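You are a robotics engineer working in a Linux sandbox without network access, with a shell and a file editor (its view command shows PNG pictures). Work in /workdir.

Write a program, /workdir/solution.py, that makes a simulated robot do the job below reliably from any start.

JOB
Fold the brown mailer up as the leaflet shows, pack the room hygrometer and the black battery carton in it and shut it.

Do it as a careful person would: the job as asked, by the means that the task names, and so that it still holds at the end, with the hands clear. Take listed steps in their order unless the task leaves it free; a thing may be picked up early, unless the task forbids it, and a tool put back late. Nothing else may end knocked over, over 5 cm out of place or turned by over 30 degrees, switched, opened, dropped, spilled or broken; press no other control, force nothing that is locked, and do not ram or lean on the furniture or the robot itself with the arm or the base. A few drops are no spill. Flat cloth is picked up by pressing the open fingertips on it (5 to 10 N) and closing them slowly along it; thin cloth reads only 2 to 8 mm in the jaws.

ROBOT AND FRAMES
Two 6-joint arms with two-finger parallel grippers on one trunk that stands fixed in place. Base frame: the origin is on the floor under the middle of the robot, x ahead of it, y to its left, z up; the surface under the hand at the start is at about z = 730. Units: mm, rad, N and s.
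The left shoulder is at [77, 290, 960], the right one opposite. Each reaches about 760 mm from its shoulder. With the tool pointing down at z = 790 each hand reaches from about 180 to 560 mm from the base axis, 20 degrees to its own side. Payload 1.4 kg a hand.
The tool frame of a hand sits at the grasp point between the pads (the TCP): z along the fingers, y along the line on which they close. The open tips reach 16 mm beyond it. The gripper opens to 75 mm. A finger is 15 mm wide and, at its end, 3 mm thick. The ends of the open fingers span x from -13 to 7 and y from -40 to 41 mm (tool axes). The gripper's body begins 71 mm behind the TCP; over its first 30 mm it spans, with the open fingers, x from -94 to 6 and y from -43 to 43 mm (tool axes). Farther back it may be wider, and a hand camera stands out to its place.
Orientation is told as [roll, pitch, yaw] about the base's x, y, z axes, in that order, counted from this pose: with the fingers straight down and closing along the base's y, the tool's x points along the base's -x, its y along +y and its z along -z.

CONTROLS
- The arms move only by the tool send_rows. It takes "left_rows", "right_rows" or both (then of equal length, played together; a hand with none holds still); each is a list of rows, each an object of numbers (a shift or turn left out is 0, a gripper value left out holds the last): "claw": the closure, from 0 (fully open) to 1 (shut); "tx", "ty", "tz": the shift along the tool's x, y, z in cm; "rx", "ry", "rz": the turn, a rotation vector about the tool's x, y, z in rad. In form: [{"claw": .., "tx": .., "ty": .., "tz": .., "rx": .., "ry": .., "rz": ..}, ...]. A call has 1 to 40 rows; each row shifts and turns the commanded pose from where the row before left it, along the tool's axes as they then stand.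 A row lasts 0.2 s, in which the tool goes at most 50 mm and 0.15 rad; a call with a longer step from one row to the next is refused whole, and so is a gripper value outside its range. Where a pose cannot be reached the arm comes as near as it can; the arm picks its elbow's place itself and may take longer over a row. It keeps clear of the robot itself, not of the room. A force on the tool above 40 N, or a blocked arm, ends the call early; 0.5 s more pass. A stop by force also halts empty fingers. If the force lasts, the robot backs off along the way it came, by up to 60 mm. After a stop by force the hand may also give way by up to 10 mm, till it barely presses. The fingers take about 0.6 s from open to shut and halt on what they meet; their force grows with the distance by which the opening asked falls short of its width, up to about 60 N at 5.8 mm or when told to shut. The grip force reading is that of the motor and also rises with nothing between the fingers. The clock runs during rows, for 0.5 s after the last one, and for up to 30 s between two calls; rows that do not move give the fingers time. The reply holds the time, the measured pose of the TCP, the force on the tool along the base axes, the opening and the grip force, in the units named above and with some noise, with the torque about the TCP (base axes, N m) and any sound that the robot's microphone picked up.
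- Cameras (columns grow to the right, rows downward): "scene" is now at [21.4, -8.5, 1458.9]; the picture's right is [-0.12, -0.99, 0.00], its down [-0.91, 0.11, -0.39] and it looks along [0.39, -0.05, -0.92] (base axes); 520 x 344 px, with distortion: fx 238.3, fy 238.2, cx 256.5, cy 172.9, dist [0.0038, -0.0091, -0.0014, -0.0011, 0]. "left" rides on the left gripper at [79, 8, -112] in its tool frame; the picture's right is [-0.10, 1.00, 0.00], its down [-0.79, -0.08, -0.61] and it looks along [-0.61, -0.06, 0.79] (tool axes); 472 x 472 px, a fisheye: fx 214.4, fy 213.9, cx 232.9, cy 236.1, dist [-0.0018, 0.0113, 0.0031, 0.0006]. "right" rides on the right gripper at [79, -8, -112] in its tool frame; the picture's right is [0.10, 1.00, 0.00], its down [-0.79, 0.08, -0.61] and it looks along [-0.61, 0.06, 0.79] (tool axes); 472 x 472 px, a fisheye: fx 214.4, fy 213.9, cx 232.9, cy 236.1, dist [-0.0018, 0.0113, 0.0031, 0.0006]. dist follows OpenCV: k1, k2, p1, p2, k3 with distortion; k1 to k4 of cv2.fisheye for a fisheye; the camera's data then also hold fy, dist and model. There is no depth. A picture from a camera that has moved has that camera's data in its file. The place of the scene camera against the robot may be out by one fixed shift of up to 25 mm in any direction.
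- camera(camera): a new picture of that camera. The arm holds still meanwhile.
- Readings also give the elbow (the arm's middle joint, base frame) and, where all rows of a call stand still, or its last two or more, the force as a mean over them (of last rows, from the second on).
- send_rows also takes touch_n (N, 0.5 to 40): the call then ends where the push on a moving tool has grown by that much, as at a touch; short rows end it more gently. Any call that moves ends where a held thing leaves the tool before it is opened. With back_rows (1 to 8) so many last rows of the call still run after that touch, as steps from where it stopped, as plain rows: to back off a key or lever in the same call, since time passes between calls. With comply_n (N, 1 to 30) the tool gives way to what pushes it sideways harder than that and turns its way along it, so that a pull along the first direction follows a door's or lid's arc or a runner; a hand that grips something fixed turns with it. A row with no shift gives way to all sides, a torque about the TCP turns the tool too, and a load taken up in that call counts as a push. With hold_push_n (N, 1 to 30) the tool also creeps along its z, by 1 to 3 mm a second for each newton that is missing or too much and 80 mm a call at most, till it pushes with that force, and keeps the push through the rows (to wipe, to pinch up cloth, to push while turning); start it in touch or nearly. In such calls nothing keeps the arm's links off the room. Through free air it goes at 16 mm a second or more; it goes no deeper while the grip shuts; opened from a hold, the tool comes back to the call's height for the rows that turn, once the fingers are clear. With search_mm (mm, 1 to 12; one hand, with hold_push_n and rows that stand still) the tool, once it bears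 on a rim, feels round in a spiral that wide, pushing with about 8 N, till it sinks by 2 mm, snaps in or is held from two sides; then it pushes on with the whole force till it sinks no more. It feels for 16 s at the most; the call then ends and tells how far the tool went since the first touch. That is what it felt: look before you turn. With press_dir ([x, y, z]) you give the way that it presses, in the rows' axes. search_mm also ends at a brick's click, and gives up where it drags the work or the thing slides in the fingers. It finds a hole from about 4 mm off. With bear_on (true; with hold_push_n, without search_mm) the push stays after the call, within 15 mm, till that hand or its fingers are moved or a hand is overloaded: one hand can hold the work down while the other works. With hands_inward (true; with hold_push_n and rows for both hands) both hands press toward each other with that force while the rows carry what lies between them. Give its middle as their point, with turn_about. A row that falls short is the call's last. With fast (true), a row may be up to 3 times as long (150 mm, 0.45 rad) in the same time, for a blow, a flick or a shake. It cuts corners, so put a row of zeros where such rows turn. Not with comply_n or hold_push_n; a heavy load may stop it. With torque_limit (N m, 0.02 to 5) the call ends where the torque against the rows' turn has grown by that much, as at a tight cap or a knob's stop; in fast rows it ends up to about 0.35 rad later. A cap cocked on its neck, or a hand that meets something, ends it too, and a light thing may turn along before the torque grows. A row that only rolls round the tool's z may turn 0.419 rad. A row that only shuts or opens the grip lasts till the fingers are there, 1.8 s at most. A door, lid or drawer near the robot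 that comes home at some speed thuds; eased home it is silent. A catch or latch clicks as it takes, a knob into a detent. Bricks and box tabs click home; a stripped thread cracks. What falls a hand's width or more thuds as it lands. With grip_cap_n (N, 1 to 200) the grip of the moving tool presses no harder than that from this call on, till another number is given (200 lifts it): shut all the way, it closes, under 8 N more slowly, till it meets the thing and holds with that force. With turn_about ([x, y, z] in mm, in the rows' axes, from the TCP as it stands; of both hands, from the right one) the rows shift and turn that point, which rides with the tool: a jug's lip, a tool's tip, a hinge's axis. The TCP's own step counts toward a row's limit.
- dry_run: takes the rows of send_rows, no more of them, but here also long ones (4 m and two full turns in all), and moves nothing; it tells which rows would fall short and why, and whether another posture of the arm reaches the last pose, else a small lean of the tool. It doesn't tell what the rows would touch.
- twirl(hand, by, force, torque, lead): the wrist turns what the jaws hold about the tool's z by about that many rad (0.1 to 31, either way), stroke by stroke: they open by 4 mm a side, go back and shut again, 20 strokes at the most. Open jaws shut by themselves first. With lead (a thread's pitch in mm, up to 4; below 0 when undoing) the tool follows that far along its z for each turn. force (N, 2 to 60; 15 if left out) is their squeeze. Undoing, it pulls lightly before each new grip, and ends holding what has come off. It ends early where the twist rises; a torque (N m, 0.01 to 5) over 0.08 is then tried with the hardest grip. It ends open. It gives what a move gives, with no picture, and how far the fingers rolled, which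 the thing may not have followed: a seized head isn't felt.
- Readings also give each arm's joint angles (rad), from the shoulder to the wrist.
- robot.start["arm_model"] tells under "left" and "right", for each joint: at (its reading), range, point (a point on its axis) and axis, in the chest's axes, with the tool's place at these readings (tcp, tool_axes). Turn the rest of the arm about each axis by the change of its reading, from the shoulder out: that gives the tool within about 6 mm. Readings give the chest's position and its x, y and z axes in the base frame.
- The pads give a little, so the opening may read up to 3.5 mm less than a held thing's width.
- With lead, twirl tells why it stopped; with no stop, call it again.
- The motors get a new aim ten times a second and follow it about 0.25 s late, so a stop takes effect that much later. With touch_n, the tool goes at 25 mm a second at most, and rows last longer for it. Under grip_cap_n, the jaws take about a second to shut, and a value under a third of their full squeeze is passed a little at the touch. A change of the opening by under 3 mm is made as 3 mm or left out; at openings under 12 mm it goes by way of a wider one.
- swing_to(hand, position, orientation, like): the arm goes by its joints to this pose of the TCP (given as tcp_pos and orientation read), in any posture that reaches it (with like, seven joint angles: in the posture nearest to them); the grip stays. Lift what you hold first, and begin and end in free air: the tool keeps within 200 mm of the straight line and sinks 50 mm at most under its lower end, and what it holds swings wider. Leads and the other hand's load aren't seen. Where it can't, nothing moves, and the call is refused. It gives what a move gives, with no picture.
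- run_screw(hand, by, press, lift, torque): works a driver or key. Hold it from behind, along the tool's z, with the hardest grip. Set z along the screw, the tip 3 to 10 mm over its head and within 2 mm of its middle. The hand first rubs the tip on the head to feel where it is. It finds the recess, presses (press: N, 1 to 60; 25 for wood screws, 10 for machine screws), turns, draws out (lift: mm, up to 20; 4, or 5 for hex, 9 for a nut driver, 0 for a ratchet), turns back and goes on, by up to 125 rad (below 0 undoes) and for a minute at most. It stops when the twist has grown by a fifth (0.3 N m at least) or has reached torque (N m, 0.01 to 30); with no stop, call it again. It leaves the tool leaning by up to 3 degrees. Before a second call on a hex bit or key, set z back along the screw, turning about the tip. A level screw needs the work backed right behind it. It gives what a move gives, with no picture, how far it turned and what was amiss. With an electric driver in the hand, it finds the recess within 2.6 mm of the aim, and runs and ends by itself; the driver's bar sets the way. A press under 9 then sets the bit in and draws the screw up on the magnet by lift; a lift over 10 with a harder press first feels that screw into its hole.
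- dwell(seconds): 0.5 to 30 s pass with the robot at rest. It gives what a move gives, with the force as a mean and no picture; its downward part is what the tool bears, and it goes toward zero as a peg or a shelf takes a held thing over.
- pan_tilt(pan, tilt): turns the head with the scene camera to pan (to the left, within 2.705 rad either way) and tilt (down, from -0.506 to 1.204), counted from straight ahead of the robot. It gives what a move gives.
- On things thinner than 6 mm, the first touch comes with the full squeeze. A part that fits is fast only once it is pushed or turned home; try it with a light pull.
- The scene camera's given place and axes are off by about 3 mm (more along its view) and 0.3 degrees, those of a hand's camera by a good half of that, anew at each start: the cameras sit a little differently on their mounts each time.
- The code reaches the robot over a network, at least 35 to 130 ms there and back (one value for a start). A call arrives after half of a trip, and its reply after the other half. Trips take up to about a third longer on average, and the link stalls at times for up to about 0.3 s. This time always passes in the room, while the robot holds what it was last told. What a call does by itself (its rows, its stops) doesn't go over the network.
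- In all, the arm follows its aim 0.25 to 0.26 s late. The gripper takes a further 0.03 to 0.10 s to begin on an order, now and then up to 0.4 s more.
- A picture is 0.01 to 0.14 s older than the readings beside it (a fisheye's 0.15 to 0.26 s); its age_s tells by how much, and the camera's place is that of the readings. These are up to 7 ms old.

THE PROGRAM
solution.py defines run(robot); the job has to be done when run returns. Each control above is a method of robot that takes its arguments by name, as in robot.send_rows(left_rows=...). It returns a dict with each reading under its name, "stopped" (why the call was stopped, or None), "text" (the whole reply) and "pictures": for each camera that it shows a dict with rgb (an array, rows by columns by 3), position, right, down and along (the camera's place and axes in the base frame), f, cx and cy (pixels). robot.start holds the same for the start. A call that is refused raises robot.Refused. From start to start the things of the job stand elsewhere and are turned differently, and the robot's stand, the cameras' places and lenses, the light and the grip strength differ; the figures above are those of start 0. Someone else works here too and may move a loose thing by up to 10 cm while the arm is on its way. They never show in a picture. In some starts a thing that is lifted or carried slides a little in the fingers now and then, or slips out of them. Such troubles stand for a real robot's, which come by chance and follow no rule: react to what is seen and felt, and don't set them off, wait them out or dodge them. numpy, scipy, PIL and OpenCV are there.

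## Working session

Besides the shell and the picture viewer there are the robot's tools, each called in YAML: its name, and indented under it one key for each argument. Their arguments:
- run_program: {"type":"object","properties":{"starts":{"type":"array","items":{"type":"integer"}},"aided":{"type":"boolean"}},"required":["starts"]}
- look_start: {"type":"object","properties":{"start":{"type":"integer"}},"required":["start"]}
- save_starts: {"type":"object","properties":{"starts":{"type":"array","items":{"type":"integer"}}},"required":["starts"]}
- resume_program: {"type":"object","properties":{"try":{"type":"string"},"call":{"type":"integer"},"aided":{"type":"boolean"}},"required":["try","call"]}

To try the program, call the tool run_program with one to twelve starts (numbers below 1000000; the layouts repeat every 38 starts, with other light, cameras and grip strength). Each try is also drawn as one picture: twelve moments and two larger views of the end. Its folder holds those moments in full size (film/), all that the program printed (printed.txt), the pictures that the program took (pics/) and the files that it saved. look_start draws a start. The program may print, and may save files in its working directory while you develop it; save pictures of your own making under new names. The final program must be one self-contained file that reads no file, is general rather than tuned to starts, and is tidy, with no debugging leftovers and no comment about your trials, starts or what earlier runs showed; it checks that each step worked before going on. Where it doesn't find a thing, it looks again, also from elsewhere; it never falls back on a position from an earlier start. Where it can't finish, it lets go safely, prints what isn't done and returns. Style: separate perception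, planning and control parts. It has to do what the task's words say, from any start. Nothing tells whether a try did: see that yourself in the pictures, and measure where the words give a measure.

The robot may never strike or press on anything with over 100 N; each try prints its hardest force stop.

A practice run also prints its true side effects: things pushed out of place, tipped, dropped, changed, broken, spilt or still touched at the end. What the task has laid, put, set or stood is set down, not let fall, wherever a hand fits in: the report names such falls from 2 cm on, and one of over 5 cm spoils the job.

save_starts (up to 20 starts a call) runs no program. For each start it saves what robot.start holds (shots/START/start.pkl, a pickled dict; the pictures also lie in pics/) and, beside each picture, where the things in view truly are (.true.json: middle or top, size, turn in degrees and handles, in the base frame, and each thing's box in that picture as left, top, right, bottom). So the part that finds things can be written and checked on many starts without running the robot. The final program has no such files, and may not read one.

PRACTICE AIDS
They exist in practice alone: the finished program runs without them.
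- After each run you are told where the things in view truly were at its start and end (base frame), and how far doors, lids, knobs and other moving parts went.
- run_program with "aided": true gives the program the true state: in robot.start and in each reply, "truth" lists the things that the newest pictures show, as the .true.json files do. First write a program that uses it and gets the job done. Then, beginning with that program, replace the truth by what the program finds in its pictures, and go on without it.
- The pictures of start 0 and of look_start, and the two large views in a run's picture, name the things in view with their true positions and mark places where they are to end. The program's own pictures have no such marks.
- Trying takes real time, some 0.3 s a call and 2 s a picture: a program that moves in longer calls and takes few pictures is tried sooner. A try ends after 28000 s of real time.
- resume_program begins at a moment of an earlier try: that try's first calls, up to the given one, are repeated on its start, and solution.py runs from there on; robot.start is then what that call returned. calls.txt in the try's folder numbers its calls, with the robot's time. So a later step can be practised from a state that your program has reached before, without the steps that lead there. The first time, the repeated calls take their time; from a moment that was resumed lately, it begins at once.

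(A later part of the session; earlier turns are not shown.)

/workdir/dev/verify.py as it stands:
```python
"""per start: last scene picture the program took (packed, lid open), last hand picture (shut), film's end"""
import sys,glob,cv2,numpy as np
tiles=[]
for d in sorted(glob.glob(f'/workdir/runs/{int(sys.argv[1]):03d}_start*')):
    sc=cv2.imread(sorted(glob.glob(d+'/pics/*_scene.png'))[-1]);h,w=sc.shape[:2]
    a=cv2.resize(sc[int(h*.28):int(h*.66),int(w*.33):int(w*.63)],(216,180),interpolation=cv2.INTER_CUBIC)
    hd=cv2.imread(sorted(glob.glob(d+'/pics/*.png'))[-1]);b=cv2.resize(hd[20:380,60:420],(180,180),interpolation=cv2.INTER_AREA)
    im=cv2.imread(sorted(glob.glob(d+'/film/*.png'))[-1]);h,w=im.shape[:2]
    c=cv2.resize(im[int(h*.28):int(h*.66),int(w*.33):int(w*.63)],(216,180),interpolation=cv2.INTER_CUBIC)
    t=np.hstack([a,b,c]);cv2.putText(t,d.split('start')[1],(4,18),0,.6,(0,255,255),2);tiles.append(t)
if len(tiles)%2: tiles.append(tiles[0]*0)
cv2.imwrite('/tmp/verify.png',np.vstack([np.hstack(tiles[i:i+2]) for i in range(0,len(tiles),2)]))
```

run_program:
  starts: [5016,5017,5019,5020,5022,5023,5025,5026,5028,5029,5030,5090]
  aided: false

```text
start 5016: the program ran to its end; ended at 754 s after 388 calls; force stops 0; side effects: none; picture: runs/136_start5016/film.png
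truly, at the start (base frame, mm): brown mailer middle [339.0, -16.0, 731.0], turned -112.0 degrees; room hygrometer middle [310.0, 317.0, 740.0], turned 104.0 degrees; brown mailer inside top [343.0, -17.0, 733.0], turned -112.0 degrees; black battery carton middle [350.0, -377.0, 738.0], turned -1.0 degrees; brown mailer left front ear middle [300.0, 146.0, 731.0], turned to -0.0 degrees (shut 90.0, open 0.0); brown mailer left outer wall middle [391.0, 114.0, 731.0], turned to 0.0 degrees (shut 90.0, open 0.0); brown mailer left wall top middle [404.0, 147.0, 731.0], turned to 0.0 degrees (shut 90.0, open 0.0); brown mailer front wall middle [249.0, 21.0, 731.0], turned to 0.0 degrees (shut 90.0, open 0.0); brown mailer left inner wall middle [417.0, 179.0, 731.0], turned to 0.0 degrees (shut 90.0, open 0.0); brown mailer right back ear middle [379.0, -177.0, 731.0], turned to 0.0 degrees (shut 90.0, open 0.0); brown mailer right wall top middle [274.0, -178.0, 731.0], turned to 0.0 degrees (shut 90.0, open 0.0); brown mailer right outer wall middle [287.0, -146.0, 731.0], turned to 0.0 degrees (shut 90.0, open 0.0); brown mailer right inner wall middle [261.0, -210.0, 731.0], turned to 0.0 degrees (shut 90.0, open 0.0); brown mailer left back ear middle [479.0, 73.0, 731.0], turned to 0.0 degrees (shut 90.0, open 0.0); brown mailer right lid wing middle [476.0, -201.0, 731.0], turned to 0.0 degrees (shut 90.0, open 0.0); brown mailer back wall middle [430.0, -52.0, 731.0], turned to -0.0 degrees (shut 90.0, open 0.0)
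truly, at the end (base frame, mm): brown mailer middle [413.0, -56.0, 731.0], turned -90.0 degrees; blue plug middle [374.0, -500.0, 736.0], turned 0.0 degrees; spacer middle [384.0, 550.0, 743.0], turned -90.0 degrees; shield roof middle [395.0, 448.0, 738.0], turned -90.0 degrees; spacer middle [428.0, 550.0, 743.0], turned -90.0 degrees; red plug middle [413.0, -528.0, 736.0], turned 0.0 degrees; thumb nut middle [468.0, 480.0, 737.0], turned -90.0 degrees; yellow plug middle [452.0, -500.0, 736.0], turned 0.0 degrees; right peg strip middle [450.0, 550.0, 736.0], turned -90.0 degrees; thumb nut middle [468.0, 420.0, 737.0], turned -90.0 degrees; spacer middle [472.0, 550.0, 743.0], turned -90.0 degrees; shield base middle [415.0, 660.0, 787.0], turned -90.0 degrees; green plug middle [491.0, -530.0, 735.0], turned 0.0 degrees; spacer middle [516.0, 550.0, 743.0], turned -90.0 degrees; solar cell middle [528.0, 450.0, 735.0], turned -90.0 degrees; bronze filter cap middle [520.0, 598.0, 740.0], turned -90.0 degrees
truly, parts that move: brown mailer left front ear turns from 90 (shut) to 0 (open) degrees: -0 at the start, -22.2 to 170.8 on the way, 89.6 at the end; brown mailer left outer wall turns from 90 (shut) to 0 (open) degrees: 0 at the start, 0 to 90.4 on the way, 89.6 at the end; brown mailer left wall top turns from 90 (shut) to 0 (open) degrees: 0 at the start, 0 to 99.5 on the way, 81 at the end; brown mailer front wall turns from 90 (shut) to 0 (open) degrees: 0 at the start, 0 to 146.5 on the way, 89.3 at the end; brown mailer left inner wall turns from 90 (shut) to 0 (open) degrees: 0 at the start, 0 to 107.9 on the way, 98.3 at the end; brown mailer right back ear turns from 90 (shut) to 0 (open) degrees: 0 at the start, 0 to 172 on the way, 89.6 at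 the end; brown mailer right wall top turns from 90 (shut) to 0 (open) degrees: 0 at the start, 0 to 98.8 on the way, 81.9 at the end; brown mailer right outer wall turns from 90 (shut) to 0 (open) degrees: 0 at the start, -0.8 to 90.4 on the way, 89.6 at the end
The mailer is folded, packed and shut.

start 5017: the program ran to its end; ended at 782 s after 404 calls; force stops 0; side effects: none; picture: runs/136_start5017/film.png
truly, at the start (base frame, mm): brown mailer middle [306.0, -10.0, 731.0], turned -52.0 degrees; room hygrometer middle [357.0, 378.0, 740.0], turned -55.0 degrees; brown mailer inside top [309.0, -8.0, 733.0], turned -52.0 degrees; black battery carton middle [303.0, -278.0, 738.0], turned 141.0 degrees; brown mailer right front ear middle [312.0, -176.0, 731.0], turned to -0.0 degrees (shut 90.0, open 0.0); brown mailer right outer wall middle [392.0, -121.0, 731.0], turned to 0.0 degrees (shut 90.0, open 0.0); brown mailer front wall middle [229.0, -70.0, 731.0], turned to 0.0 degrees (shut 90.0, open 0.0); brown mailer right wall top middle [413.0, -148.0, 731.0], turned to 0.0 degrees (shut 90.0, open 0.0); brown mailer right inner wall middle [434.0, -176.0, 731.0], turned to 0.0 degrees (shut 90.0, open 0.0); brown mailer left back ear middle [300.0, 156.0, 731.0], turned to 0.0 degrees (shut 90.0, open 0.0); brown mailer right back ear middle [465.0, -58.0, 731.0], turned to 0.0 degrees (shut 90.0, open 0.0); brown mailer left outer wall middle [221.0, 101.0, 731.0], turned to 0.0 degrees (shut 90.0, open 0.0); brown mailer left wall top middle [199.0, 128.0, 731.0], turned to 0.0 degrees (shut 90.0, open 0.0); brown mailer left lid wing middle [388.0, 205.0, 731.0], turned to 0.0 degrees (shut 90.0, open 0.0); brown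 mailer back wall middle [384.0, 50.0, 731.0], turned to -0.0 degrees (shut 90.0, open 0.0); brown mailer left inner wall middle [178.0, 156.0, 731.0], turned to 0.0 degrees (shut 90.0, open 0.0)
truly, at the end (base frame, mm): brown mailer middle [386.0, 49.0, 731.0], turned -91.0 degrees; black battery carton middle [374.0, 1.0, 741.0], turned 177.0 degrees; blue plug middle [374.0, -450.0, 736.0], turned 0.0 degrees; shield roof middle [395.0, 498.0, 738.0], turned -90.0 degrees; red plug middle [413.0, -478.0, 736.0], turned 0.0 degrees; spacer middle [428.0, 600.0, 743.0], turned -90.0 degrees; yellow plug middle [452.0, -450.0, 736.0], turned 0.0 degrees; thumb nut middle [468.0, 470.0, 737.0], turned -90.0 degrees; thumb nut middle [468.0, 530.0, 737.0], turned -90.0 degrees; right peg strip middle [450.0, 600.0, 736.0], turned -90.0 degrees; green plug middle [491.0, -480.0, 735.0], turned 0.0 degrees; spacer middle [472.0, 600.0, 743.0], turned -90.0 degrees; solar cell middle [528.0, 500.0, 735.0], turned -90.0 degrees; shield base middle [415.0, 710.0, 787.0], turned -90.0 degrees; spacer middle [516.0, 600.0, 743.0], turned -90.0 degrees; bronze filter cap middle [520.0, 648.0, 740.0], turned -90.0 degrees
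truly, parts that move: brown mailer right front ear turns from 90 (shut) to 0 (open) degrees: -0 at the start, -25.2 to 172 on the way, 89.6 at the end; brown mailer right outer wall turns from 90 (shut) to 0 (open) degrees: 0 at the start, 0 to 90.4 on the way, 89.6 at the end; brown mailer front wall turns from 90 (shut) to 0 (open) degrees: 0 at the start, 0 to 147.6 on the way, 89.2 at the end; brown mailer right wall top turns from 90 (shut) to 0 (open) degrees: 0 at the start, 0 to 99.4 on the way, 83 at the end; brown mailer right inner wall turns from 90 (shut) to 0 (open) degrees: 0 at the start, 0 to 100.2 on the way, 96.2 at the end; brown mailer left back ear turns from 90 (shut) to 0 (open) degrees: 0 at the start, 0 to 172 on the way, 89.6 at the end; brown mailer right back ear turns from 90 (shut) to 0 (open) degrees: 0 at the start, 0 to 172 on the way, 89.6 at the end; brown mailer left outer wall turns from 90 (shut) to 0 (open) degrees: 0 at the start, -1.2 to 90.4 on the way, 89.6 at the end
The mailer is folded, packed and shut.

start 5019: the program ran to its end; ended at 725 s after 374 calls; force stops 1, the hardest at 40 N; side effects: none; picture: runs/136_start5019/film.png
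truly, at the start (base frame, mm): brown mailer middle [384.0, 139.0, 731.0], turned -97.0 degrees; room hygrometer middle [361.0, 440.0, 740.0], turned 38.0 degrees; brown mailer inside top [388.0, 139.0, 733.0], turned -97.0 degrees; black battery carton middle [409.0, -230.0, 738.0], turned 93.0 degrees; blue plug middle [474.0, -400.0, 736.0], turned 0.0 degrees; red plug middle [513.0, -428.0, 736.0], turned 0.0 degrees; spacer middle [484.0, 650.0, 743.0], turned -90.0 degrees; shield roof middle [495.0, 548.0, 738.0], turned -90.0 degrees; yellow plug middle [552.0, -400.0, 736.0], turned 0.0 degrees; spacer middle [528.0, 650.0, 743.0], turned -90.0 degrees; brown mailer left inner wall middle [410.0, 347.0, 731.0], turned to 0.0 degrees (shut 90.0, open 0.0); green plug middle [591.0, -430.0, 735.0], turned 0.0 degrees; right peg strip middle [550.0, 650.0, 736.0], turned -90.0 degrees; brown mailer left front ear middle [304.0, 285.0, 731.0], turned to -0.0 degrees (shut 90.0, open 0.0); shield base middle [515.0, 760.0, 787.0], turned -90.0 degrees; thumb nut middle [568.0, 580.0, 737.0], turned -90.0 degrees
truly, at the end (base frame, mm): brown mailer middle [389.0, 59.0, 731.0], turned -91.0 degrees; blue plug middle [474.0, -400.0, 736.0], turned 0.0 degrees; shield roof middle [495.0, 548.0, 738.0], turned -90.0 degrees; red plug middle [513.0, -428.0, 736.0], turned 0.0 degrees; spacer middle [484.0, 650.0, 743.0], turned -90.0 degrees; yellow plug middle [552.0, -400.0, 736.0], turned 0.0 degrees; brown mailer left wall top middle [392.0, 164.0, 795.0], turned to 81.5 degrees (shut 90.0, open 0.0); thumb nut middle [568.0, 520.0, 737.0], turned -90.0 degrees; brown mailer left front ear middle [355.0, 165.0, 762.0], turned to 89.6 degrees (shut 90.0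, open 0.0); spacer middle [528.0, 650.0, 743.0], turned -90.0 degrees; brown mailer left outer wall middle [392.0, 167.0, 763.0], turned to 89.6 degrees (shut 90.0, open 0.0); thumb nut middle [568.0, 580.0, 737.0], turned -90.0 degrees; brown mailer left inner wall middle [392.0, 160.0, 764.0], turned to 97.8 degrees (shut 90.0, open 0.0); brown mailer left lid wing middle [391.0, 156.0, 769.0], turned to 90.5 degrees (shut 90.0, open 0.0); green plug middle [591.0, -430.0, 735.0], turned 0.0 degrees; right peg strip middle [550.0, 650.0, 736.0], turned -90.0 degrees
truly, parts that move: brown mailer left inner wall turns from 90 (shut) to 0 (open) degrees: 0 at the start, 0 to 108.6 on the way, 97.8 at the end; brown mailer left front ear turns from 90 (shut) to 0 (open) degrees: -0 at the start, -27 to 172 on the way, 89.6 at the end; brown mailer left wall top turns from 90 (shut) to 0 (open) degrees: 0 at the start, 0 to 99.6 on the way, 81.5 at the end; brown mailer left outer wall turns from 90 (shut) to 0 (open) degrees: 0 at the start, 0 to 90.4 on the way, 89.6 at the end; brown mailer left back ear turns from 90 (shut) to 0 (open) degrees: 0 at the start, 0 to 172 on the way, 89.6 at the end; brown mailer right wall top turns from 90 (shut) to 0 (open) degrees: 0 at the start, -0.1 to 99.5 on the way, 81.8 at the end; brown mailer right inner wall turns from 90 (shut) to 0 (open) degrees: 0 at the start, 0 to 109.9 on the way, 97.5 at the end; brown mailer right front ear turns from 90 (shut) to 0 (open) degrees: -0 at the start, -27 to 169.1 on the way, 89.6 at the end
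The mailer is folded, packed and shut.

start 5020: the program ran to its end; ended at 1188 s after 603 calls; force stops 0; side effects: none; picture: runs/136_start5020/film.png
truly, at the start (base frame, mm): brown mailer middle [387.0, 26.0, 731.0], turned -123.0 degrees; room hygrometer middle [334.0, 314.0, 740.0], turned 144.0 degrees; brown mailer inside top [390.0, 24.0, 733.0], turned -123.0 degrees; black battery carton middle [332.0, -293.0, 738.0], turned -59.0 degrees; brown mailer right outer wall middle [311.0, -92.0, 731.0], turned to 0.0 degrees (shut 90.0, open 0.0); brown mailer right wall top middle [292.0, -121.0, 731.0], turned to 0.0 degrees (shut 90.0, open 0.0); brown mailer front wall middle [305.0, 79.0, 731.0], turned to 0.0 degrees (shut 90.0, open 0.0); brown mailer right inner wall middle [273.0, -150.0, 731.0], turned to 0.0 degrees (shut 90.0, open 0.0); brown mailer right back ear middle [395.0, -140.0, 731.0], turned to 0.0 degrees (shut 90.0, open 0.0); brown mailer right front ear middle [232.0, -35.0, 731.0], turned to -0.0 degrees (shut 90.0, open 0.0); brown mailer left front ear middle [379.0, 192.0, 731.0], turned to -0.0 degrees (shut 90.0, open 0.0); brown mailer left outer wall middle [463.0, 144.0, 731.0], turned to 0.0 degrees (shut 90.0, open 0.0); brown mailer back wall middle [469.0, -27.0, 731.0], turned to -0.0 degrees (shut 90.0, open 0.0); brown mailer left wall top middle [482.0, 173.0, 731.0], turned to 0.0 degrees (shut 90.0, open 0.0); brown mailer right lid wing middle [486.0, -182.0, 731.0], turned to 0.0 degrees (shut 90.0, open 0.0); brown mailer left inner wall middle [500.0, 202.0, 731.0], turned to 0.0 degrees (shut 90.0, open 0.0)
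truly, at the end (base frame, mm): brown mailer middle [417.0, -5.0, 731.0], turned -91.0 degrees; black battery carton middle [406.0, -50.0, 741.0], turned -5.0 degrees; blue plug middle [424.0, -450.0, 736.0], turned 0.0 degrees; shield roof middle [445.0, 498.0, 738.0], turned -90.0 degrees; red plug middle [463.0, -478.0, 736.0], turned 0.0 degrees; spacer middle [434.0, 600.0, 743.0], turned -90.0 degrees; yellow plug middle [502.0, -450.0, 736.0], turned 0.0 degrees; spacer middle [478.0, 600.0, 743.0], turned -90.0 degrees; thumb nut middle [518.0, 470.0, 737.0], turned -90.0 degrees; thumb nut middle [518.0, 530.0, 737.0], turned -90.0 degrees; right peg strip middle [500.0, 600.0, 736.0], turned -90.0 degrees; green plug middle [541.0, -480.0, 735.0], turned 0.0 degrees; spacer middle [522.0, 600.0, 743.0], turned -90.0 degrees; shield base middle [465.0, 710.0, 787.0], turned -90.0 degrees; solar cell middle [578.0, 500.0, 735.0], turned -90.0 degrees; spacer middle [566.0, 600.0, 743.0], turned -90.0 degrees
truly, parts that move: brown mailer right outer wall turns from 90 (shut) to 0 (open) degrees: 0 at the start, 0 to 90.4 on the way, 89.6 at the end; brown mailer right wall top turns from 90 (shut) to 0 (open) degrees: 0 at the start, 0 to 98.7 on the way, 80.6 at the end; brown mailer front wall turns from 90 (shut) to 0 (open) degrees: 0 at the start, -0.1 to 145.8 on the way, 89.2 at the end; brown mailer right inner wall turns from 90 (shut) to 0 (open) degrees: 0 at the start, 0 to 110 on the way, 98.7 at the end; brown mailer right back ear turns from 90 (shut) to 0 (open) degrees: 0 at the start, 0 to 172 on the way, 89.6 at the end; brown mailer right front ear turns from 90 (shut) to 0 (open) degrees: -0 at the start, -20.6 to 167.1 on the way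, 89.6 at the end; brown mailer left front ear turns from 90 (shut) to 0 (open) degrees: -0 at the start, -20.6 to 160 on the way, 89.6 at the end; brown mailer left outer wall turns from 90 (shut) to 0 (open) degrees: 0 at the start, 0 to 90.4 on the way, 89.6 at the end
Trouble in raising the front wall: the front wall does not stay up
Trouble in rolling one side wall: the back wall slipped in the grip
Trouble in rolling one side wall: the left wall is not folded over the ears
The mailer is folded, packed and shut.

start 5022: the program ran to its end; ended at 721 s after 361 calls; force stops 1, the hardest at 40 N; side effects: none; picture: runs/136_start5022/film.png
truly, at the start (base frame, mm): brown mailer middle [414.0, 13.0, 731.0], turned -60.0 degrees; room hygrometer middle [458.0, 406.0, 740.0], turned 98.0 degrees; brown mailer inside top [418.0, 14.0, 733.0], turned -60.0 degrees; black battery carton middle [421.0, -272.0, 738.0], turned -153.0 degrees; brown mailer front wall middle [329.0, -36.0, 731.0], turned to 0.0 degrees (shut 90.0, open 0.0); brown mailer left wall top middle [328.0, 165.0, 731.0], turned to 0.0 degrees (shut 90.0, open 0.0); brown mailer left inner wall middle [311.0, 194.0, 731.0], turned to 0.0 degrees (shut 90.0, open 0.0); brown mailer left outer wall middle [345.0, 134.0, 731.0], turned to 0.0 degrees (shut 90.0, open 0.0); brown mailer right front ear middle [397.0, -152.0, 731.0], turned to -0.0 degrees (shut 90.0, open 0.0); brown mailer left front ear middle [263.0, 82.0, 731.0], turned to -0.0 degrees (shut 90.0, open 0.0); brown mailer left back ear middle [432.0, 178.0, 731.0], turned to 0.0 degrees (shut 90.0, open 0.0); brown mailer right outer wall middle [483.0, -109.0, 731.0], turned to 0.0 degrees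 (shut 90.0, open 0.0); brown mailer right wall top middle [500.0, -140.0, 731.0], turned to 0.0 degrees (shut 90.0, open 0.0); brown mailer back wall middle [500.0, 61.0, 731.0], turned to -0.0 degrees (shut 90.0, open 0.0); brown mailer right inner wall middle [517.0, -169.0, 731.0], turned to 0.0 degrees (shut 90.0, open 0.0); brown mailer left lid wing middle [525.0, 214.0, 731.0], turned to 0.0 degrees (shut 90.0, open 0.0)
truly, at the end (base frame, mm): brown mailer middle [425.0, 31.0, 731.0], turned -89.0 degrees; room hygrometer middle [416.0, 69.0, 743.0], turned 1.0 degrees; black battery carton middle [416.0, -18.0, 741.0], turned 1.0 degrees; blue plug middle [474.0, -400.0, 736.0], turned 0.0 degrees; shield roof middle [495.0, 548.0, 738.0], turned -90.0 degrees; red plug middle [513.0, -428.0, 736.0], turned 0.0 degrees; spacer middle [484.0, 650.0, 743.0], turned -90.0 degrees; yellow plug middle [552.0, -400.0, 736.0], turned 0.0 degrees; thumb nut middle [568.0, 520.0, 737.0], turned -90.0 degrees; spacer middle [528.0, 650.0, 743.0], turned -90.0 degrees; thumb nut middle [568.0, 580.0, 737.0], turned -90.0 degrees; green plug middle [591.0, -430.0, 735.0], turned 0.0 degrees; right peg strip middle [550.0, 650.0, 736.0], turned -90.0 degrees; brown mailer left wall top middle [423.0, 136.0, 795.0], turned to 82.2 degrees (shut 90.0, open 0.0); brown mailer left front ear middle [386.0, 135.0, 762.0], turned to 89.6 degrees (shut 90.0, open 0.0); spacer middle [572.0, 650.0, 743.0], turned -90.0 degrees
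truly, parts that move: brown mailer front wall turns from 90 (shut) to 0 (open) degrees: 0 at the start, 0 to 147.6 on the way, 89.2 at the end; brown mailer left wall top turns from 90 (shut) to 0 (open) degrees: 0 at the start, 0 to 97.8 on the way, 82.2 at the end; brown mailer left inner wall turns from 90 (shut) to 0 (open) degrees: 0 at the start, 0 to 100 on the way, 97.1 at the end; brown mailer left outer wall turns from 90 (shut) to 0 (open) degrees: 0 at the start, 0 to 90.5 on the way, 89.6 at the end; brown mailer right front ear turns from 90 (shut) to 0 (open) degrees: -0 at the start, -12.7 to 162.1 on the way, 89.6 at the end; brown mailer left front ear turns from 90 (shut) to 0 (open) degrees: -0 at the start, -25.4 to 172 on the way, 89.6 at the end; brown mailer left back ear turns from 90 (shut) to 0 (open) degrees: 0 at the start, 0 to 172 on the way, 89.6 at the end; brown mailer right outer wall turns from 90 (shut) to 0 (open) degrees: 0 at the start, 0 to 90.4 on the way, 89.6 at the end
The mailer is folded, packed and shut.

start 5023: the program ran to its end; ended at 705 s after 355 calls; force stops 0; side effects: none; picture: runs/136_start5023/film.png
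truly, at the start (base frame, mm): brown mailer middle [352.0, 66.0, 731.0], turned -104.0 degrees; room hygrometer middle [322.0, 367.0, 740.0], turned -81.0 degrees; brown mailer inside top [356.0, 65.0, 733.0], turned -104.0 degrees; black battery carton middle [330.0, -233.0, 738.0], turned -102.0 degrees; brown mailer right outer wall middle [318.0, -70.0, 731.0], turned to 0.0 degrees (shut 90.0, open 0.0); brown mailer right wall top middle [310.0, -104.0, 731.0], turned to 0.0 degrees (shut 90.0, open 0.0); brown mailer right inner wall middle [302.0, -137.0, 731.0], turned to 0.0 degrees (shut 90.0, open 0.0); brown mailer right back ear middle [413.0, -88.0, 731.0], turned to 0.0 degrees (shut 90.0, open 0.0); brown mailer right front ear middle [226.0, -41.0, 731.0], turned to -0.0 degrees (shut 90.0, open 0.0); brown mailer left outer wall middle [386.0, 202.0, 731.0], turned to 0.0 degrees (shut 90.0, open 0.0); brown mailer left wall top middle [395.0, 236.0, 731.0], turned to 0.0 degrees (shut 90.0, open 0.0); brown mailer left inner wall middle [403.0, 269.0, 731.0], turned to 0.0 degrees (shut 90.0, open 0.0); brown mailer left front ear middle [291.0, 220.0, 731.0], turned to -0.0 degrees (shut 90.0, open 0.0); brown mailer left back ear middle [479.0, 173.0, 731.0], turned to 0.0 degrees (shut 90.0, open 0.0); brown mailer back wall middle [448.0, 42.0, 731.0], turned to -0.0 degrees (shut 90.0, open 0.0); brown mailer front wall middle [258.0, 90.0, 731.0], turned to 0.0 degrees (shut 90.0, open 0.0)
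truly, at the end (base frame, mm): brown mailer middle [380.0, 43.0, 731.0], turned -91.0 degrees; black battery carton middle [371.0, 1.0, 741.0], turned 1.0 degrees; blue plug middle [424.0, -400.0, 736.0], turned 0.0 degrees; shield roof middle [445.0, 548.0, 738.0], turned -90.0 degrees; red plug middle [463.0, -428.0, 736.0], turned 0.0 degrees; spacer middle [434.0, 650.0, 743.0], turned -90.0 degrees; yellow plug middle [502.0, -400.0, 736.0], turned 0.0 degrees; thumb nut middle [518.0, 520.0, 737.0], turned -90.0 degrees; spacer middle [478.0, 650.0, 743.0], turned -90.0 degrees; thumb nut middle [518.0, 580.0, 737.0], turned -90.0 degrees; green plug middle [541.0, -430.0, 735.0], turned 0.0 degrees; right peg strip middle [500.0, 650.0, 736.0], turned -90.0 degrees; spacer middle [522.0, 650.0, 743.0], turned -90.0 degrees; brown mailer left wall top middle [382.0, 148.0, 795.0], turned to 81.9 degrees (shut 90.0, open 0.0); brown mailer left front ear middle [345.0, 149.0, 762.0], turned to 89.6 degrees (shut 90.0, open 0.0); solar cell middle [578.0, 550.0, 735.0], turned -90.0 degrees
truly, parts that move: brown mailer right outer wall turns from 90 (shut) to 0 (open) degrees: 0 at the start, -0.1 to 90.4 on the way, 89.6 at the end; brown mailer right wall top turns from 90 (shut) to 0 (open) degrees: 0 at the start, 0 to 99.6 on the way, 80.7 at the end; brown mailer right inner wall turns from 90 (shut) to 0 (open) degrees: 0 at the start, 0 to 110.3 on the way, 98.5 at the end; brown mailer right back ear turns from 90 (shut) to 0 (open) degrees: 0 at the start, 0 to 172 on the way, 89.6 at the end; brown mailer right front ear turns from 90 (shut) to 0 (open) degrees: -0 at the start, -26.7 to 172 on the way, 89.6 at the end; brown mailer left outer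 wall turns from 90 (shut) to 0 (open) degrees: 0 at the start, -0.2 to 90.4 on the way, 89.6 at the end; brown mailer left wall top turns from 90 (shut) to 0 (open) degrees: 0 at the start, 0 to 98.7 on the way, 81.9 at the end; brown mailer left inner wall turns from 90 (shut) to 0 (open) degrees: 0 at the start, 0 to 100.4 on the way, 97.3 at the end
The mailer is folded, packed and shut.

start 5025: the program ran to its end; ended at 726 s after 390 calls; force stops 0; side effects: none; picture: runs/136_start5025/film.png
truly, at the start (base frame, mm): brown mailer middle [417.0, 10.0, 731.0], turned -63.0 degrees; room hygrometer middle [437.0, 317.0, 740.0], turned 103.0 degrees; brown mailer inside top [421.0, 12.0, 733.0], turned -63.0 degrees; black battery carton middle [505.0, -390.0, 738.0], turned 166.0 degrees; brown mailer right front ear middle [394.0, -154.0, 731.0], turned to -0.0 degrees (shut 90.0, open 0.0); brown mailer left outer wall middle [353.0, 134.0, 731.0], turned to 0.0 degrees (shut 90.0, open 0.0); brown mailer left front ear middle [269.0, 85.0, 731.0], turned to -0.0 degrees (shut 90.0, open 0.0); brown mailer left wall top middle [337.0, 165.0, 731.0], turned to 0.0 degrees (shut 90.0, open 0.0); brown mailer front wall middle [331.0, -35.0, 731.0], turned to 0.0 degrees (shut 90.0, open 0.0); brown mailer right outer wall middle [482.0, -114.0, 731.0], turned to 0.0 degrees (shut 90.0, open 0.0); brown mailer right wall top middle [498.0, -145.0, 731.0], turned to 0.0 degrees (shut 90.0, open 0.0); brown mailer left inner wall middle [321.0, 196.0, 731.0], turned to 0.0 degrees (shut 90.0, open 0.0); brown mailer right inner wall middle [514.0, -175.0, 731.0], turned to 0.0 degrees (shut 90.0, open 0.0); brown mailer left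 back ear middle [441.0, 174.0, 731.0], turned to 0.0 degrees (shut 90.0, open 0.0); brown mailer back wall middle [504.0, 55.0, 731.0], turned to -0.0 degrees (shut 90.0, open 0.0); brown mailer right back ear middle [565.0, -65.0, 731.0], turned to 0.0 degrees (shut 90.0, open 0.0)
truly, at the end (base frame, mm): brown mailer middle [410.0, 14.0, 731.0], turned -93.0 degrees; room hygrometer middle [403.0, 49.0, 743.0], turned -1.0 degrees; black battery carton middle [396.0, -35.0, 741.0], turned 179.0 degrees; blue plug middle [524.0, -500.0, 736.0], turned 0.0 degrees; spacer middle [534.0, 550.0, 743.0], turned -90.0 degrees; shield roof middle [545.0, 448.0, 738.0], turned -90.0 degrees; red plug middle [563.0, -528.0, 736.0], turned 0.0 degrees; spacer middle [578.0, 550.0, 743.0], turned -90.0 degrees; yellow plug middle [602.0, -500.0, 736.0], turned 0.0 degrees; right peg strip middle [600.0, 550.0, 736.0], turned -90.0 degrees; shield base middle [565.0, 660.0, 787.0], turned -90.0 degrees; thumb nut middle [618.0, 480.0, 737.0], turned -90.0 degrees; brown mailer left wall top middle [415.0, 119.0, 795.0], turned to 81.7 degrees (shut 90.0, open 0.0); thumb nut middle [618.0, 420.0, 737.0], turned -90.0 degrees; brown mailer left front ear middle [378.0, 120.0, 762.0], turned to 89.6 degrees (shut 90.0, open 0.0); spacer middle [622.0, 550.0, 743.0], turned -90.0 degrees
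truly, parts that move: brown mailer right front ear turns from 90 (shut) to 0 (open) degrees: -0 at the start, -15.1 to 172 on the way, 89.6 at the end; brown mailer left outer wall turns from 90 (shut) to 0 (open) degrees: 0 at the start, 0 to 90.4 on the way, 89.6 at the end; brown mailer left front ear turns from 90 (shut) to 0 (open) degrees: -0 at the start, -22.5 to 170.5 on the way, 89.6 at the end; brown mailer left wall top turns from 90 (shut) to 0 (open) degrees: 0 at the start, 0 to 98.6 on the way, 81.7 at the end; brown mailer front wall turns from 90 (shut) to 0 (open) degrees: 0 at the start, 0 to 146.6 on the way, 89.3 at the end; brown mailer right outer wall turns from 90 (shut) to 0 (open) degrees: 0 at the start, 0 to 90.4 on the way, 89.6 at the end; brown mailer right wall top turns from 90 (shut) to 0 (open) degrees: 0 at the start, 0 to 98.9 on the way, 80.5 at the end; brown mailer left inner wall turns from 90 (shut) to 0 (open) degrees: 0 at the start, 0 to 111 on the way, 97.6 at the end
Trouble in packing the battery carton: stopped in row 10 (right hand): the held thing left the tool; the commanded pose is now the measured one
The mailer is folded, packed and shut.

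start 5026: the program ran to its end; ended at 759 s after 399 calls; force stops 0; side effects: none; picture: runs/136_start5026/film.png
truly, at the start (base frame, mm): brown mailer middle [380.0, 104.0, 731.0], turned -97.0 degrees; room hygrometer middle [322.0, 440.0, 740.0], turned -59.0 degrees; brown mailer inside top [384.0, 103.0, 733.0], turned -97.0 degrees; black battery carton middle [334.0, -258.0, 738.0], turned -141.0 degrees; brown mailer left inner wall middle [406.0, 311.0, 731.0], turned to 0.0 degrees (shut 90.0, open 0.0); brown mailer left wall top middle [402.0, 277.0, 731.0], turned to 0.0 degrees (shut 90.0, open 0.0); brown mailer left outer wall middle [397.0, 242.0, 731.0], turned to 0.0 degrees (shut 90.0, open 0.0); brown mailer left front ear middle [301.0, 250.0, 731.0], turned to -0.0 degrees (shut 90.0, open 0.0); brown mailer right front ear middle [267.0, -18.0, 731.0], turned to -0.0 degrees (shut 90.0, open 0.0); brown mailer right outer wall middle [362.0, -35.0, 731.0], turned to 0.0 degrees (shut 90.0, open 0.0); brown mailer right wall top middle [357.0, -70.0, 731.0], turned to 0.0 degrees (shut 90.0, open 0.0); brown mailer left back ear middle [493.0, 225.0, 731.0], turned to 0.0 degrees (shut 90.0, open 0.0); brown mailer right inner wall middle [353.0, -104.0, 731.0], turned to 0.0 degrees (shut 90.0, open 0.0); brown mailer front wall middle [283.0, 116.0, 731.0], turned to 0.0 degrees (shut 90.0, open 0.0); shield roof middle [445.0, 548.0, 738.0], turned -90.0 degrees; thumb nut middle [518.0, 520.0, 737.0], turned -90.0 degrees
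truly, at the end (base frame, mm): brown mailer middle [387.0, 59.0, 731.0], turned -90.0 degrees; shield roof middle [445.0, 548.0, 738.0], turned -90.0 degrees; blue plug middle [424.0, -400.0, 736.0], turned 0.0 degrees; red plug middle [463.0, -428.0, 736.0], turned 0.0 degrees; spacer middle [434.0, 650.0, 743.0], turned -90.0 degrees; thumb nut middle [518.0, 520.0, 737.0], turned -90.0 degrees; yellow plug middle [502.0, -400.0, 736.0], turned 0.0 degrees; spacer middle [478.0, 650.0, 743.0], turned -90.0 degrees; thumb nut middle [518.0, 580.0, 737.0], turned -90.0 degrees; green plug middle [541.0, -430.0, 735.0], turned 0.0 degrees; right peg strip middle [500.0, 650.0, 736.0], turned -90.0 degrees; brown mailer left wall top middle [386.0, 165.0, 795.0], turned to 81.7 degrees (shut 90.0, open 0.0); spacer middle [522.0, 650.0, 743.0], turned -90.0 degrees; brown mailer left front ear middle [349.0, 164.0, 762.0], turned to 89.6 degrees (shut 90.0, open 0.0); brown mailer left outer wall middle [386.0, 168.0, 763.0], turned to 89.6 degrees (shut 90.0, open 0.0); solar cell middle [578.0, 550.0, 735.0], turned -90.0 degrees
truly, parts that move: brown mailer left inner wall turns from 90 (shut) to 0 (open) degrees: 0 at the start, 0 to 108.3 on the way, 97.6 at the end; brown mailer left wall top turns from 90 (shut) to 0 (open) degrees: 0 at the start, 0 to 99.5 on the way, 81.7 at the end; brown mailer left outer wall turns from 90 (shut) to 0 (open) degrees: 0 at the start, -1.7 to 90.4 on the way, 89.6 at the end; brown mailer left front ear turns from 90 (shut) to 0 (open) degrees: -0 at the start, -23.8 to 170.5 on the way, 89.6 at the end; brown mailer right front ear turns from 90 (shut) to 0 (open) degrees: -0 at the start, -23.8 to 172 on the way,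 89.6 at the end; brown mailer right outer wall turns from 90 (shut) to 0 (open) degrees: 0 at the start, 0 to 90.4 on the way, 89.6 at the end; brown mailer right wall top turns from 90 (shut) to 0 (open) degrees: 0 at the start, 0 to 99.2 on the way, 80.5 at the end; brown mailer left back ear turns from 90 (shut) to 0 (open) degrees: 0 at the start, 0 to 172 on the way, 89.6 at the end
Trouble in packing the battery carton: the black battery carton is not where it was
The mailer is folded, packed and shut.

start 5028: the program ran to its end; ended at 977 s after 486 calls; force stops 0; side effects: none; picture: runs/136_start5028/film.png
truly, at the start (base frame, mm): brown mailer middle [281.0, -85.0, 731.0], turned -64.0 degrees; room hygrometer middle [260.0, 321.0, 740.0], turned 28.0 degrees; brown mailer inside top [284.0, -84.0, 733.0], turned -64.0 degrees; black battery carton middle [302.0, -367.0, 738.0], turned 179.0 degrees; shield roof middle [395.0, 448.0, 738.0], turned -90.0 degrees; spacer middle [384.0, 550.0, 743.0], turned -90.0 degrees; spacer middle [428.0, 550.0, 743.0], turned -90.0 degrees; thumb nut middle [468.0, 480.0, 737.0], turned -90.0 degrees; thumb nut middle [468.0, 420.0, 737.0], turned -90.0 degrees; brown mailer right outer wall middle [343.0, -211.0, 731.0], turned to 0.0 degrees (shut 90.0, open 0.0); brown mailer right wall top middle [359.0, -242.0, 731.0], turned to 0.0 degrees (shut 90.0, open 0.0); right peg strip middle [450.0, 550.0, 736.0], turned -90.0 degrees; spacer middle [472.0, 550.0, 743.0], turned -90.0 degrees; brown mailer right inner wall middle [374.0, -273.0, 731.0], turned to 0.0 degrees (shut 90.0, open 0.0); brown mailer right back ear middle [427.0, -163.0, 731.0], turned to 0.0 degrees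 (shut 90.0, open 0.0); brown mailer right front ear middle [254.0, -249.0, 731.0], turned to -0.0 degrees (shut 90.0, open 0.0)
truly, at the end (base frame, mm): brown mailer middle [380.0, 34.0, 731.0], turned -94.0 degrees; blue plug middle [374.0, -500.0, 736.0], turned 0.0 degrees; spacer middle [384.0, 550.0, 743.0], turned -90.0 degrees; shield roof middle [395.0, 448.0, 738.0], turned -90.0 degrees; red plug middle [413.0, -528.0, 736.0], turned 0.0 degrees; spacer middle [428.0, 550.0, 743.0], turned -90.0 degrees; yellow plug middle [452.0, -500.0, 736.0], turned 0.0 degrees; thumb nut middle [468.0, 480.0, 737.0], turned -90.0 degrees; right peg strip middle [450.0, 550.0, 736.0], turned -90.0 degrees; thumb nut middle [468.0, 420.0, 737.0], turned -90.0 degrees; spacer middle [472.0, 550.0, 743.0], turned -90.0 degrees; shield base middle [415.0, 660.0, 787.0], turned -90.0 degrees; green plug middle [491.0, -530.0, 735.0], turned 0.0 degrees; spacer middle [516.0, 550.0, 743.0], turned -90.0 degrees; solar cell middle [528.0, 450.0, 735.0], turned -90.0 degrees; bronze filter cap middle [520.0, 598.0, 740.0], turned -90.0 degrees
truly, parts that move: brown mailer right outer wall turns from 90 (shut) to 0 (open) degrees: 0 at the start, -0.5 to 90.4 on the way, 89.6 at the end; brown mailer right wall top turns from 90 (shut) to 0 (open) degrees: 0 at the start, 0 to 99.6 on the way, 80.3 at the end; brown mailer right inner wall turns from 90 (shut) to 0 (open) degrees: 0 at the start, 0 to 108.9 on the way, 99 at the end; brown mailer right back ear turns from 90 (shut) to 0 (open) degrees: 0 at the start, 0 to 172 on the way, 89.6 at the end; brown mailer right front ear turns from 90 (shut) to 0 (open) degrees: -0 at the start, -18.5 to 171.8 on the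 way, 89.6 at the end; brown mailer left back ear turns from 90 (shut) to 0 (open) degrees: 0 at the start, 0 to 172 on the way, 89.6 at the end; brown mailer left inner wall turns from 90 (shut) to 0 (open) degrees: 0 at the start, 0 to 109.5 on the way, 97.1 at the end; brown mailer left wall top turns from 90 (shut) to 0 (open) degrees: 0 at the start, 0 to 98.5 on the way, 82.1 at the end
Trouble in raising the front wall: the front wall does not stay up
The mailer is folded, packed and shut.

start 5029: the program ran to its end; ended at 762 s after 401 calls; force stops 0; side effects: none; picture: runs/136_start5029/film.png
truly, at the start (base frame, mm): brown mailer middle [353.0, 7.0, 731.0], turned -78.0 degrees; room hygrometer middle [344.0, 325.0, 740.0], turned 10.0 degrees; brown mailer inside top [357.0, 8.0, 733.0], turned -78.0 degrees; black battery carton middle [358.0, -284.0, 738.0], turned 66.0 degrees; brown mailer left wall top middle [318.0, 178.0, 731.0], turned to 0.0 degrees (shut 90.0, open 0.0); brown mailer left outer wall middle [325.0, 144.0, 731.0], turned to 0.0 degrees (shut 90.0, open 0.0); brown mailer left inner wall middle [311.0, 212.0, 731.0], turned to 0.0 degrees (shut 90.0, open 0.0); brown mailer right front ear middle [285.0, -145.0, 731.0], turned to -0.0 degrees (shut 90.0, open 0.0); brown mailer right outer wall middle [381.0, -130.0, 731.0], turned to 0.0 degrees (shut 90.0, open 0.0); brown mailer left back ear middle [421.0, 158.0, 731.0], turned to 0.0 degrees (shut 90.0, open 0.0); brown mailer right wall top middle [388.0, -165.0, 731.0], turned to 0.0 degrees (shut 90.0, open 0.0); brown mailer front wall middle [257.0, -13.0, 731.0], turned to 0.0 degrees (shut 90.0, open 0.0); brown mailer right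 inner wall middle [395.0, -198.0, 731.0], turned to 0.0 degrees (shut 90.0, open 0.0); brown mailer left front ear middle [231.0, 120.0, 731.0], turned to -0.0 degrees (shut 90.0, open 0.0); brown mailer right back ear middle [475.0, -106.0, 731.0], turned to 0.0 degrees (shut 90.0, open 0.0); brown mailer left lid wing middle [521.0, 164.0, 731.0], turned to 0.0 degrees (shut 90.0, open 0.0)
truly, at the end (base frame, mm): brown mailer middle [375.0, 32.0, 731.0], turned -90.0 degrees; black battery carton middle [366.0, -15.0, 741.0], turned 180.0 degrees; blue plug middle [424.0, -450.0, 736.0], turned 0.0 degrees; shield roof middle [445.0, 498.0, 738.0], turned -90.0 degrees; spacer middle [434.0, 600.0, 743.0], turned -90.0 degrees; red plug middle [463.0, -478.0, 736.0], turned 0.0 degrees; spacer middle [478.0, 600.0, 743.0], turned -90.0 degrees; yellow plug middle [502.0, -450.0, 736.0], turned 0.0 degrees; thumb nut middle [518.0, 470.0, 737.0], turned -90.0 degrees; thumb nut middle [518.0, 530.0, 737.0], turned -90.0 degrees; right peg strip middle [500.0, 600.0, 736.0], turned -90.0 degrees; spacer middle [522.0, 600.0, 743.0], turned -90.0 degrees; green plug middle [541.0, -480.0, 735.0], turned 0.0 degrees; shield base middle [465.0, 710.0, 787.0], turned -90.0 degrees; solar cell middle [578.0, 500.0, 735.0], turned -90.0 degrees; spacer middle [566.0, 600.0, 743.0], turned -90.0 degrees
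truly, parts that move: brown mailer left wall top turns from 90 (shut) to 0 (open) degrees: 0 at the start, 0 to 98.8 on the way, 81.3 at the end; brown mailer left outer wall turns from 90 (shut) to 0 (open) degrees: 0 at the start, -1 to 90.4 on the way, 89.6 at the end; brown mailer left inner wall turns from 90 (shut) to 0 (open) degrees: 0 at the start, 0 to 99.6 on the way, 98 at the end; brown mailer right front ear turns from 90 (shut) to 0 (open) degrees: -0 at the start, -24.7 to 161.9 on the way, 89.6 at the end; brown mailer right outer wall turns from 90 (shut) to 0 (open) degrees: 0 at the start, 0 to 90.4 on the way, 89.6 at the end; brown mailer left back ear turns from 90 (shut) to 0 (open) degrees: 0 at the start, 0 to 172 on the way, 89.6 at the end; brown mailer right wall top turns from 90 (shut) to 0 (open) degrees: 0 at the start, 0 to 99.1 on the way, 82 at the end; brown mailer front wall turns from 90 (shut) to 0 (open) degrees: 0 at the start, 0 to 147.4 on the way, 89.2 at the end
The mailer is folded, packed and shut.

start 5030: the program ran to its end; ended at 756 s after 414 calls; force stops 0; side effects: none; picture: runs/136_start5030/film.png
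truly, at the start (base frame, mm): brown mailer middle [406.0, 105.0, 731.0], turned -116.0 degrees; room hygrometer middle [423.0, 446.0, 740.0], turned 10.0 degrees; brown mailer inside top [410.0, 103.0, 733.0], turned -116.0 degrees; black battery carton middle [456.0, -260.0, 738.0], turned 38.0 degrees; blue plug middle [524.0, -400.0, 736.0], turned 0.0 degrees; red plug middle [563.0, -428.0, 736.0], turned 0.0 degrees; yellow plug middle [602.0, -400.0, 736.0], turned 0.0 degrees; spacer middle [534.0, 650.0, 743.0], turned -90.0 degrees; green plug middle [641.0, -430.0, 735.0], turned 0.0 degrees; shield roof middle [545.0, 548.0, 738.0], turned -90.0 degrees; brown mailer left front ear middle [378.0, 268.0, 731.0], turned to -0.0 degrees (shut 90.0, open 0.0); right peg strip middle [600.0, 650.0, 736.0], turned -90.0 degrees; shield base middle [565.0, 760.0, 787.0], turned -90.0 degrees; thumb nut middle [618.0, 580.0, 737.0], turned -90.0 degrees; thumb nut middle [618.0, 520.0, 737.0], turned -90.0 degrees; brown mailer left inner wall middle [497.0, 293.0, 731.0], turned to 0.0 degrees (shut 90.0, open 0.0)
truly, at the end (base frame, mm): brown mailer middle [378.0, 58.0, 731.0], turned -91.0 degrees; room hygrometer middle [371.0, 102.0, 743.0], turned -1.0 degrees; black battery carton middle [367.0, 13.0, 741.0], turned 176.0 degrees; blue plug middle [524.0, -400.0, 736.0], turned 0.0 degrees; shield roof middle [545.0, 548.0, 738.0], turned -90.0 degrees; brown mailer left wall top middle [381.0, 164.0, 795.0], turned to 81.9 degrees (shut 90.0, open 0.0); red plug middle [563.0, -428.0, 736.0], turned 0.0 degrees; brown mailer left front ear middle [344.0, 164.0, 762.0], turned to 89.6 degrees (shut 90.0, open 0.0); spacer middle [534.0, 650.0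, 743.0], turned -90.0 degrees; brown mailer left outer wall middle [381.0, 167.0, 763.0], turned to 89.6 degrees (shut 90.0, open 0.0); brown mailer left inner wall middle [381.0, 160.0, 764.0], turned to 97.3 degrees (shut 90.0, open 0.0); brown mailer left lid wing middle [380.0, 155.0, 769.0], turned to 91.4 degrees (shut 90.0, open 0.0); yellow plug middle [602.0, -400.0, 736.0], turned 0.0 degrees; spacer middle [578.0, 650.0, 743.0], turned -90.0 degrees; thumb nut middle [618.0, 520.0, 737.0], turned -90.0 degrees; thumb nut middle [618.0, 580.0, 737.0], turned -90.0 degrees
truly, parts that move: brown mailer left front ear turns from 90 (shut) to 0 (open) degrees: -0 at the start, -20.7 to 171 on the way, 89.6 at the end; brown mailer left inner wall turns from 90 (shut) to 0 (open) degrees: 0 at the start, 0 to 106.4 on the way, 97.3 at the end; brown mailer left wall top turns from 90 (shut) to 0 (open) degrees: 0 at the start, 0 to 98.3 on the way, 81.9 at the end; brown mailer left outer wall turns from 90 (shut) to 0 (open) degrees: 0 at the start, -0.1 to 90.4 on the way, 89.6 at the end; brown mailer front wall turns from 90 (shut) to 0 (open) degrees: 0 at the start, 0 to 146 on the way, 89.2 at the end; brown mailer right inner wall turns from 90 (shut) to 0 (open) degrees: 0 at the start, 0 to 108.3 on the way, 98.1 at the end; brown mailer right back ear turns from 90 (shut) to 0 (open) degrees: 0 at the start, 0 to 172 on the way, 89.6 at the end; brown mailer right wall top turns from 90 (shut) to 0 (open) degrees: 0 at the start, 0 to 98.7 on the way, 81.2 at the end
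The mailer is folded, packed and shut.

start 5090: the program ran to its end; ended at 748 s after 376 calls; force stops 0; side effects: none; picture: runs/136_start5090/film.png
truly, at the start (base frame, mm): brown mailer middle [454.0, 24.0, 731.0], turned -136.0 degrees; room hygrometer middle [491.0, 297.0, 740.0], turned -106.0 degrees; brown mailer inside top [457.0, 21.0, 733.0], turned -136.0 degrees; black battery carton middle [458.0, -345.0, 738.0], turned 143.0 degrees; brown mailer right inner wall middle [304.0, -121.0, 731.0], turned to 0.0 degrees (shut 90.0, open 0.0); brown mailer right wall top middle [328.0, -97.0, 731.0], turned to 0.0 degrees (shut 90.0, open 0.0); brown mailer right outer wall middle [353.0, -73.0, 731.0], turned to 0.0 degrees (shut 90.0, open 0.0); brown mailer right back ear middle [424.0, -139.0, 731.0], turned to 0.0 degrees (shut 90.0, open 0.0); brown mailer right front ear middle [290.0, 0.0, 731.0], turned to -0.0 degrees (shut 90.0, open 0.0); spacer middle [534.0, 550.0, 743.0], turned -90.0 degrees; shield roof middle [545.0, 448.0, 738.0], turned -90.0 degrees; spacer middle [578.0, 550.0, 743.0], turned -90.0 degrees; brown mailer right lid wing middle [503.0, -201.0, 731.0], turned to 0.0 degrees (shut 90.0, open 0.0); shield base middle [565.0, 660.0, 787.0], turned -90.0 degrees; right peg strip middle [600.0, 550.0, 736.0], turned -90.0 degrees; brown mailer back wall middle [522.0, -46.0, 731.0], turned to -0.0 degrees (shut 90.0, open 0.0)
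truly, at the end (base frame, mm): brown mailer middle [403.0, -44.0, 731.0], turned -94.0 degrees; blue plug middle [524.0, -500.0, 736.0], turned 0.0 degrees; spacer middle [534.0, 550.0, 743.0], turned -90.0 degrees; shield roof middle [545.0, 448.0, 738.0], turned -90.0 degrees; red plug middle [563.0, -528.0, 736.0], turned 0.0 degrees; brown mailer right wall top middle [396.0, -149.0, 795.0], turned to 81.8 degrees (shut 90.0, open 0.0); spacer middle [578.0, 550.0, 743.0], turned -90.0 degrees; brown mailer right outer wall middle [396.0, -152.0, 763.0], turned to 89.6 degrees (shut 90.0, open 0.0); brown mailer right inner wall middle [396.0, -145.0, 764.0], turned to 97.5 degrees (shut 90.0, open 0.0); yellow plug middle [602.0, -500.0, 736.0], turned 0.0 degrees; brown mailer right lid wing middle [396.0, -139.0, 769.0], turned to 93.9 degrees (shut 90.0, open 0.0); right peg strip middle [600.0, 550.0, 736.0], turned -90.0 degrees; shield base middle [565.0, 660.0, 787.0], turned -90.0 degrees; thumb nut middle [618.0, 480.0, 737.0], turned -90.0 degrees; thumb nut middle [618.0, 420.0, 737.0], turned -90.0 degrees; spacer middle [622.0, 550.0, 743.0], turned -90.0 degrees
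truly, parts that move: brown mailer right inner wall turns from 90 (shut) to 0 (open) degrees: 0 at the start, 0 to 110.8 on the way, 97.5 at the end; brown mailer right wall top turns from 90 (shut) to 0 (open) degrees: 0 at the start, 0 to 99 on the way, 81.8 at the end; brown mailer right outer wall turns from 90 (shut) to 0 (open) degrees: 0 at the start, 0 to 90.4 on the way, 89.6 at the end; brown mailer right back ear turns from 90 (shut) to 0 (open) degrees: 0 at the start, 0 to 172 on the way, 89.6 at the end; brown mailer right front ear turns from 90 (shut) to 0 (open) degrees: -0 at the start, -11 to 171.4 on the way, 89.6 at the end; brown mailer right lid wing turns from 90 (shut) to 0 (open) degrees: 0 at the start, 0 to 172 on the way, 93.9 at the end; brown mailer back wall turns from 90 (shut) to 0 (open) degrees: -0 at the start, -0 to 91.2 on the way, 91 at the end; brown mailer left front ear turns from 90 (shut) to 0 (open) degrees: -0 at the start, -24.2 to 172 on the way, 89.6 at the end
The mailer is folded, packed and shut.
```

```bash
cd /workdir && md5sum solution.py sol_135.py && python3 dev/verify.py 136 && grep -c "" runs/136_*/printed.txt
```

```text
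5187a87b00a25c3926e12a6d61aa730d  solution.py
5187a87b00a25c3926e12a6d61aa730d  sol_135.py
runs/136_start5016/printed.txt:1
runs/136_start5017/printed.txt:1
runs/136_start5019/printed.txt:1
runs/136_start5020/printed.txt:4
runs/136_start5022/printed.txt:1
runs/136_start5023/printed.txt:1
runs/136_start5025/printed.txt:2
runs/136_start5026/printed.txt:2
runs/136_start5028/printed.txt:2
runs/136_start5029/printed.txt:1
runs/136_start5030/printed.txt:1
runs/136_start5090/printed.txt:1
```

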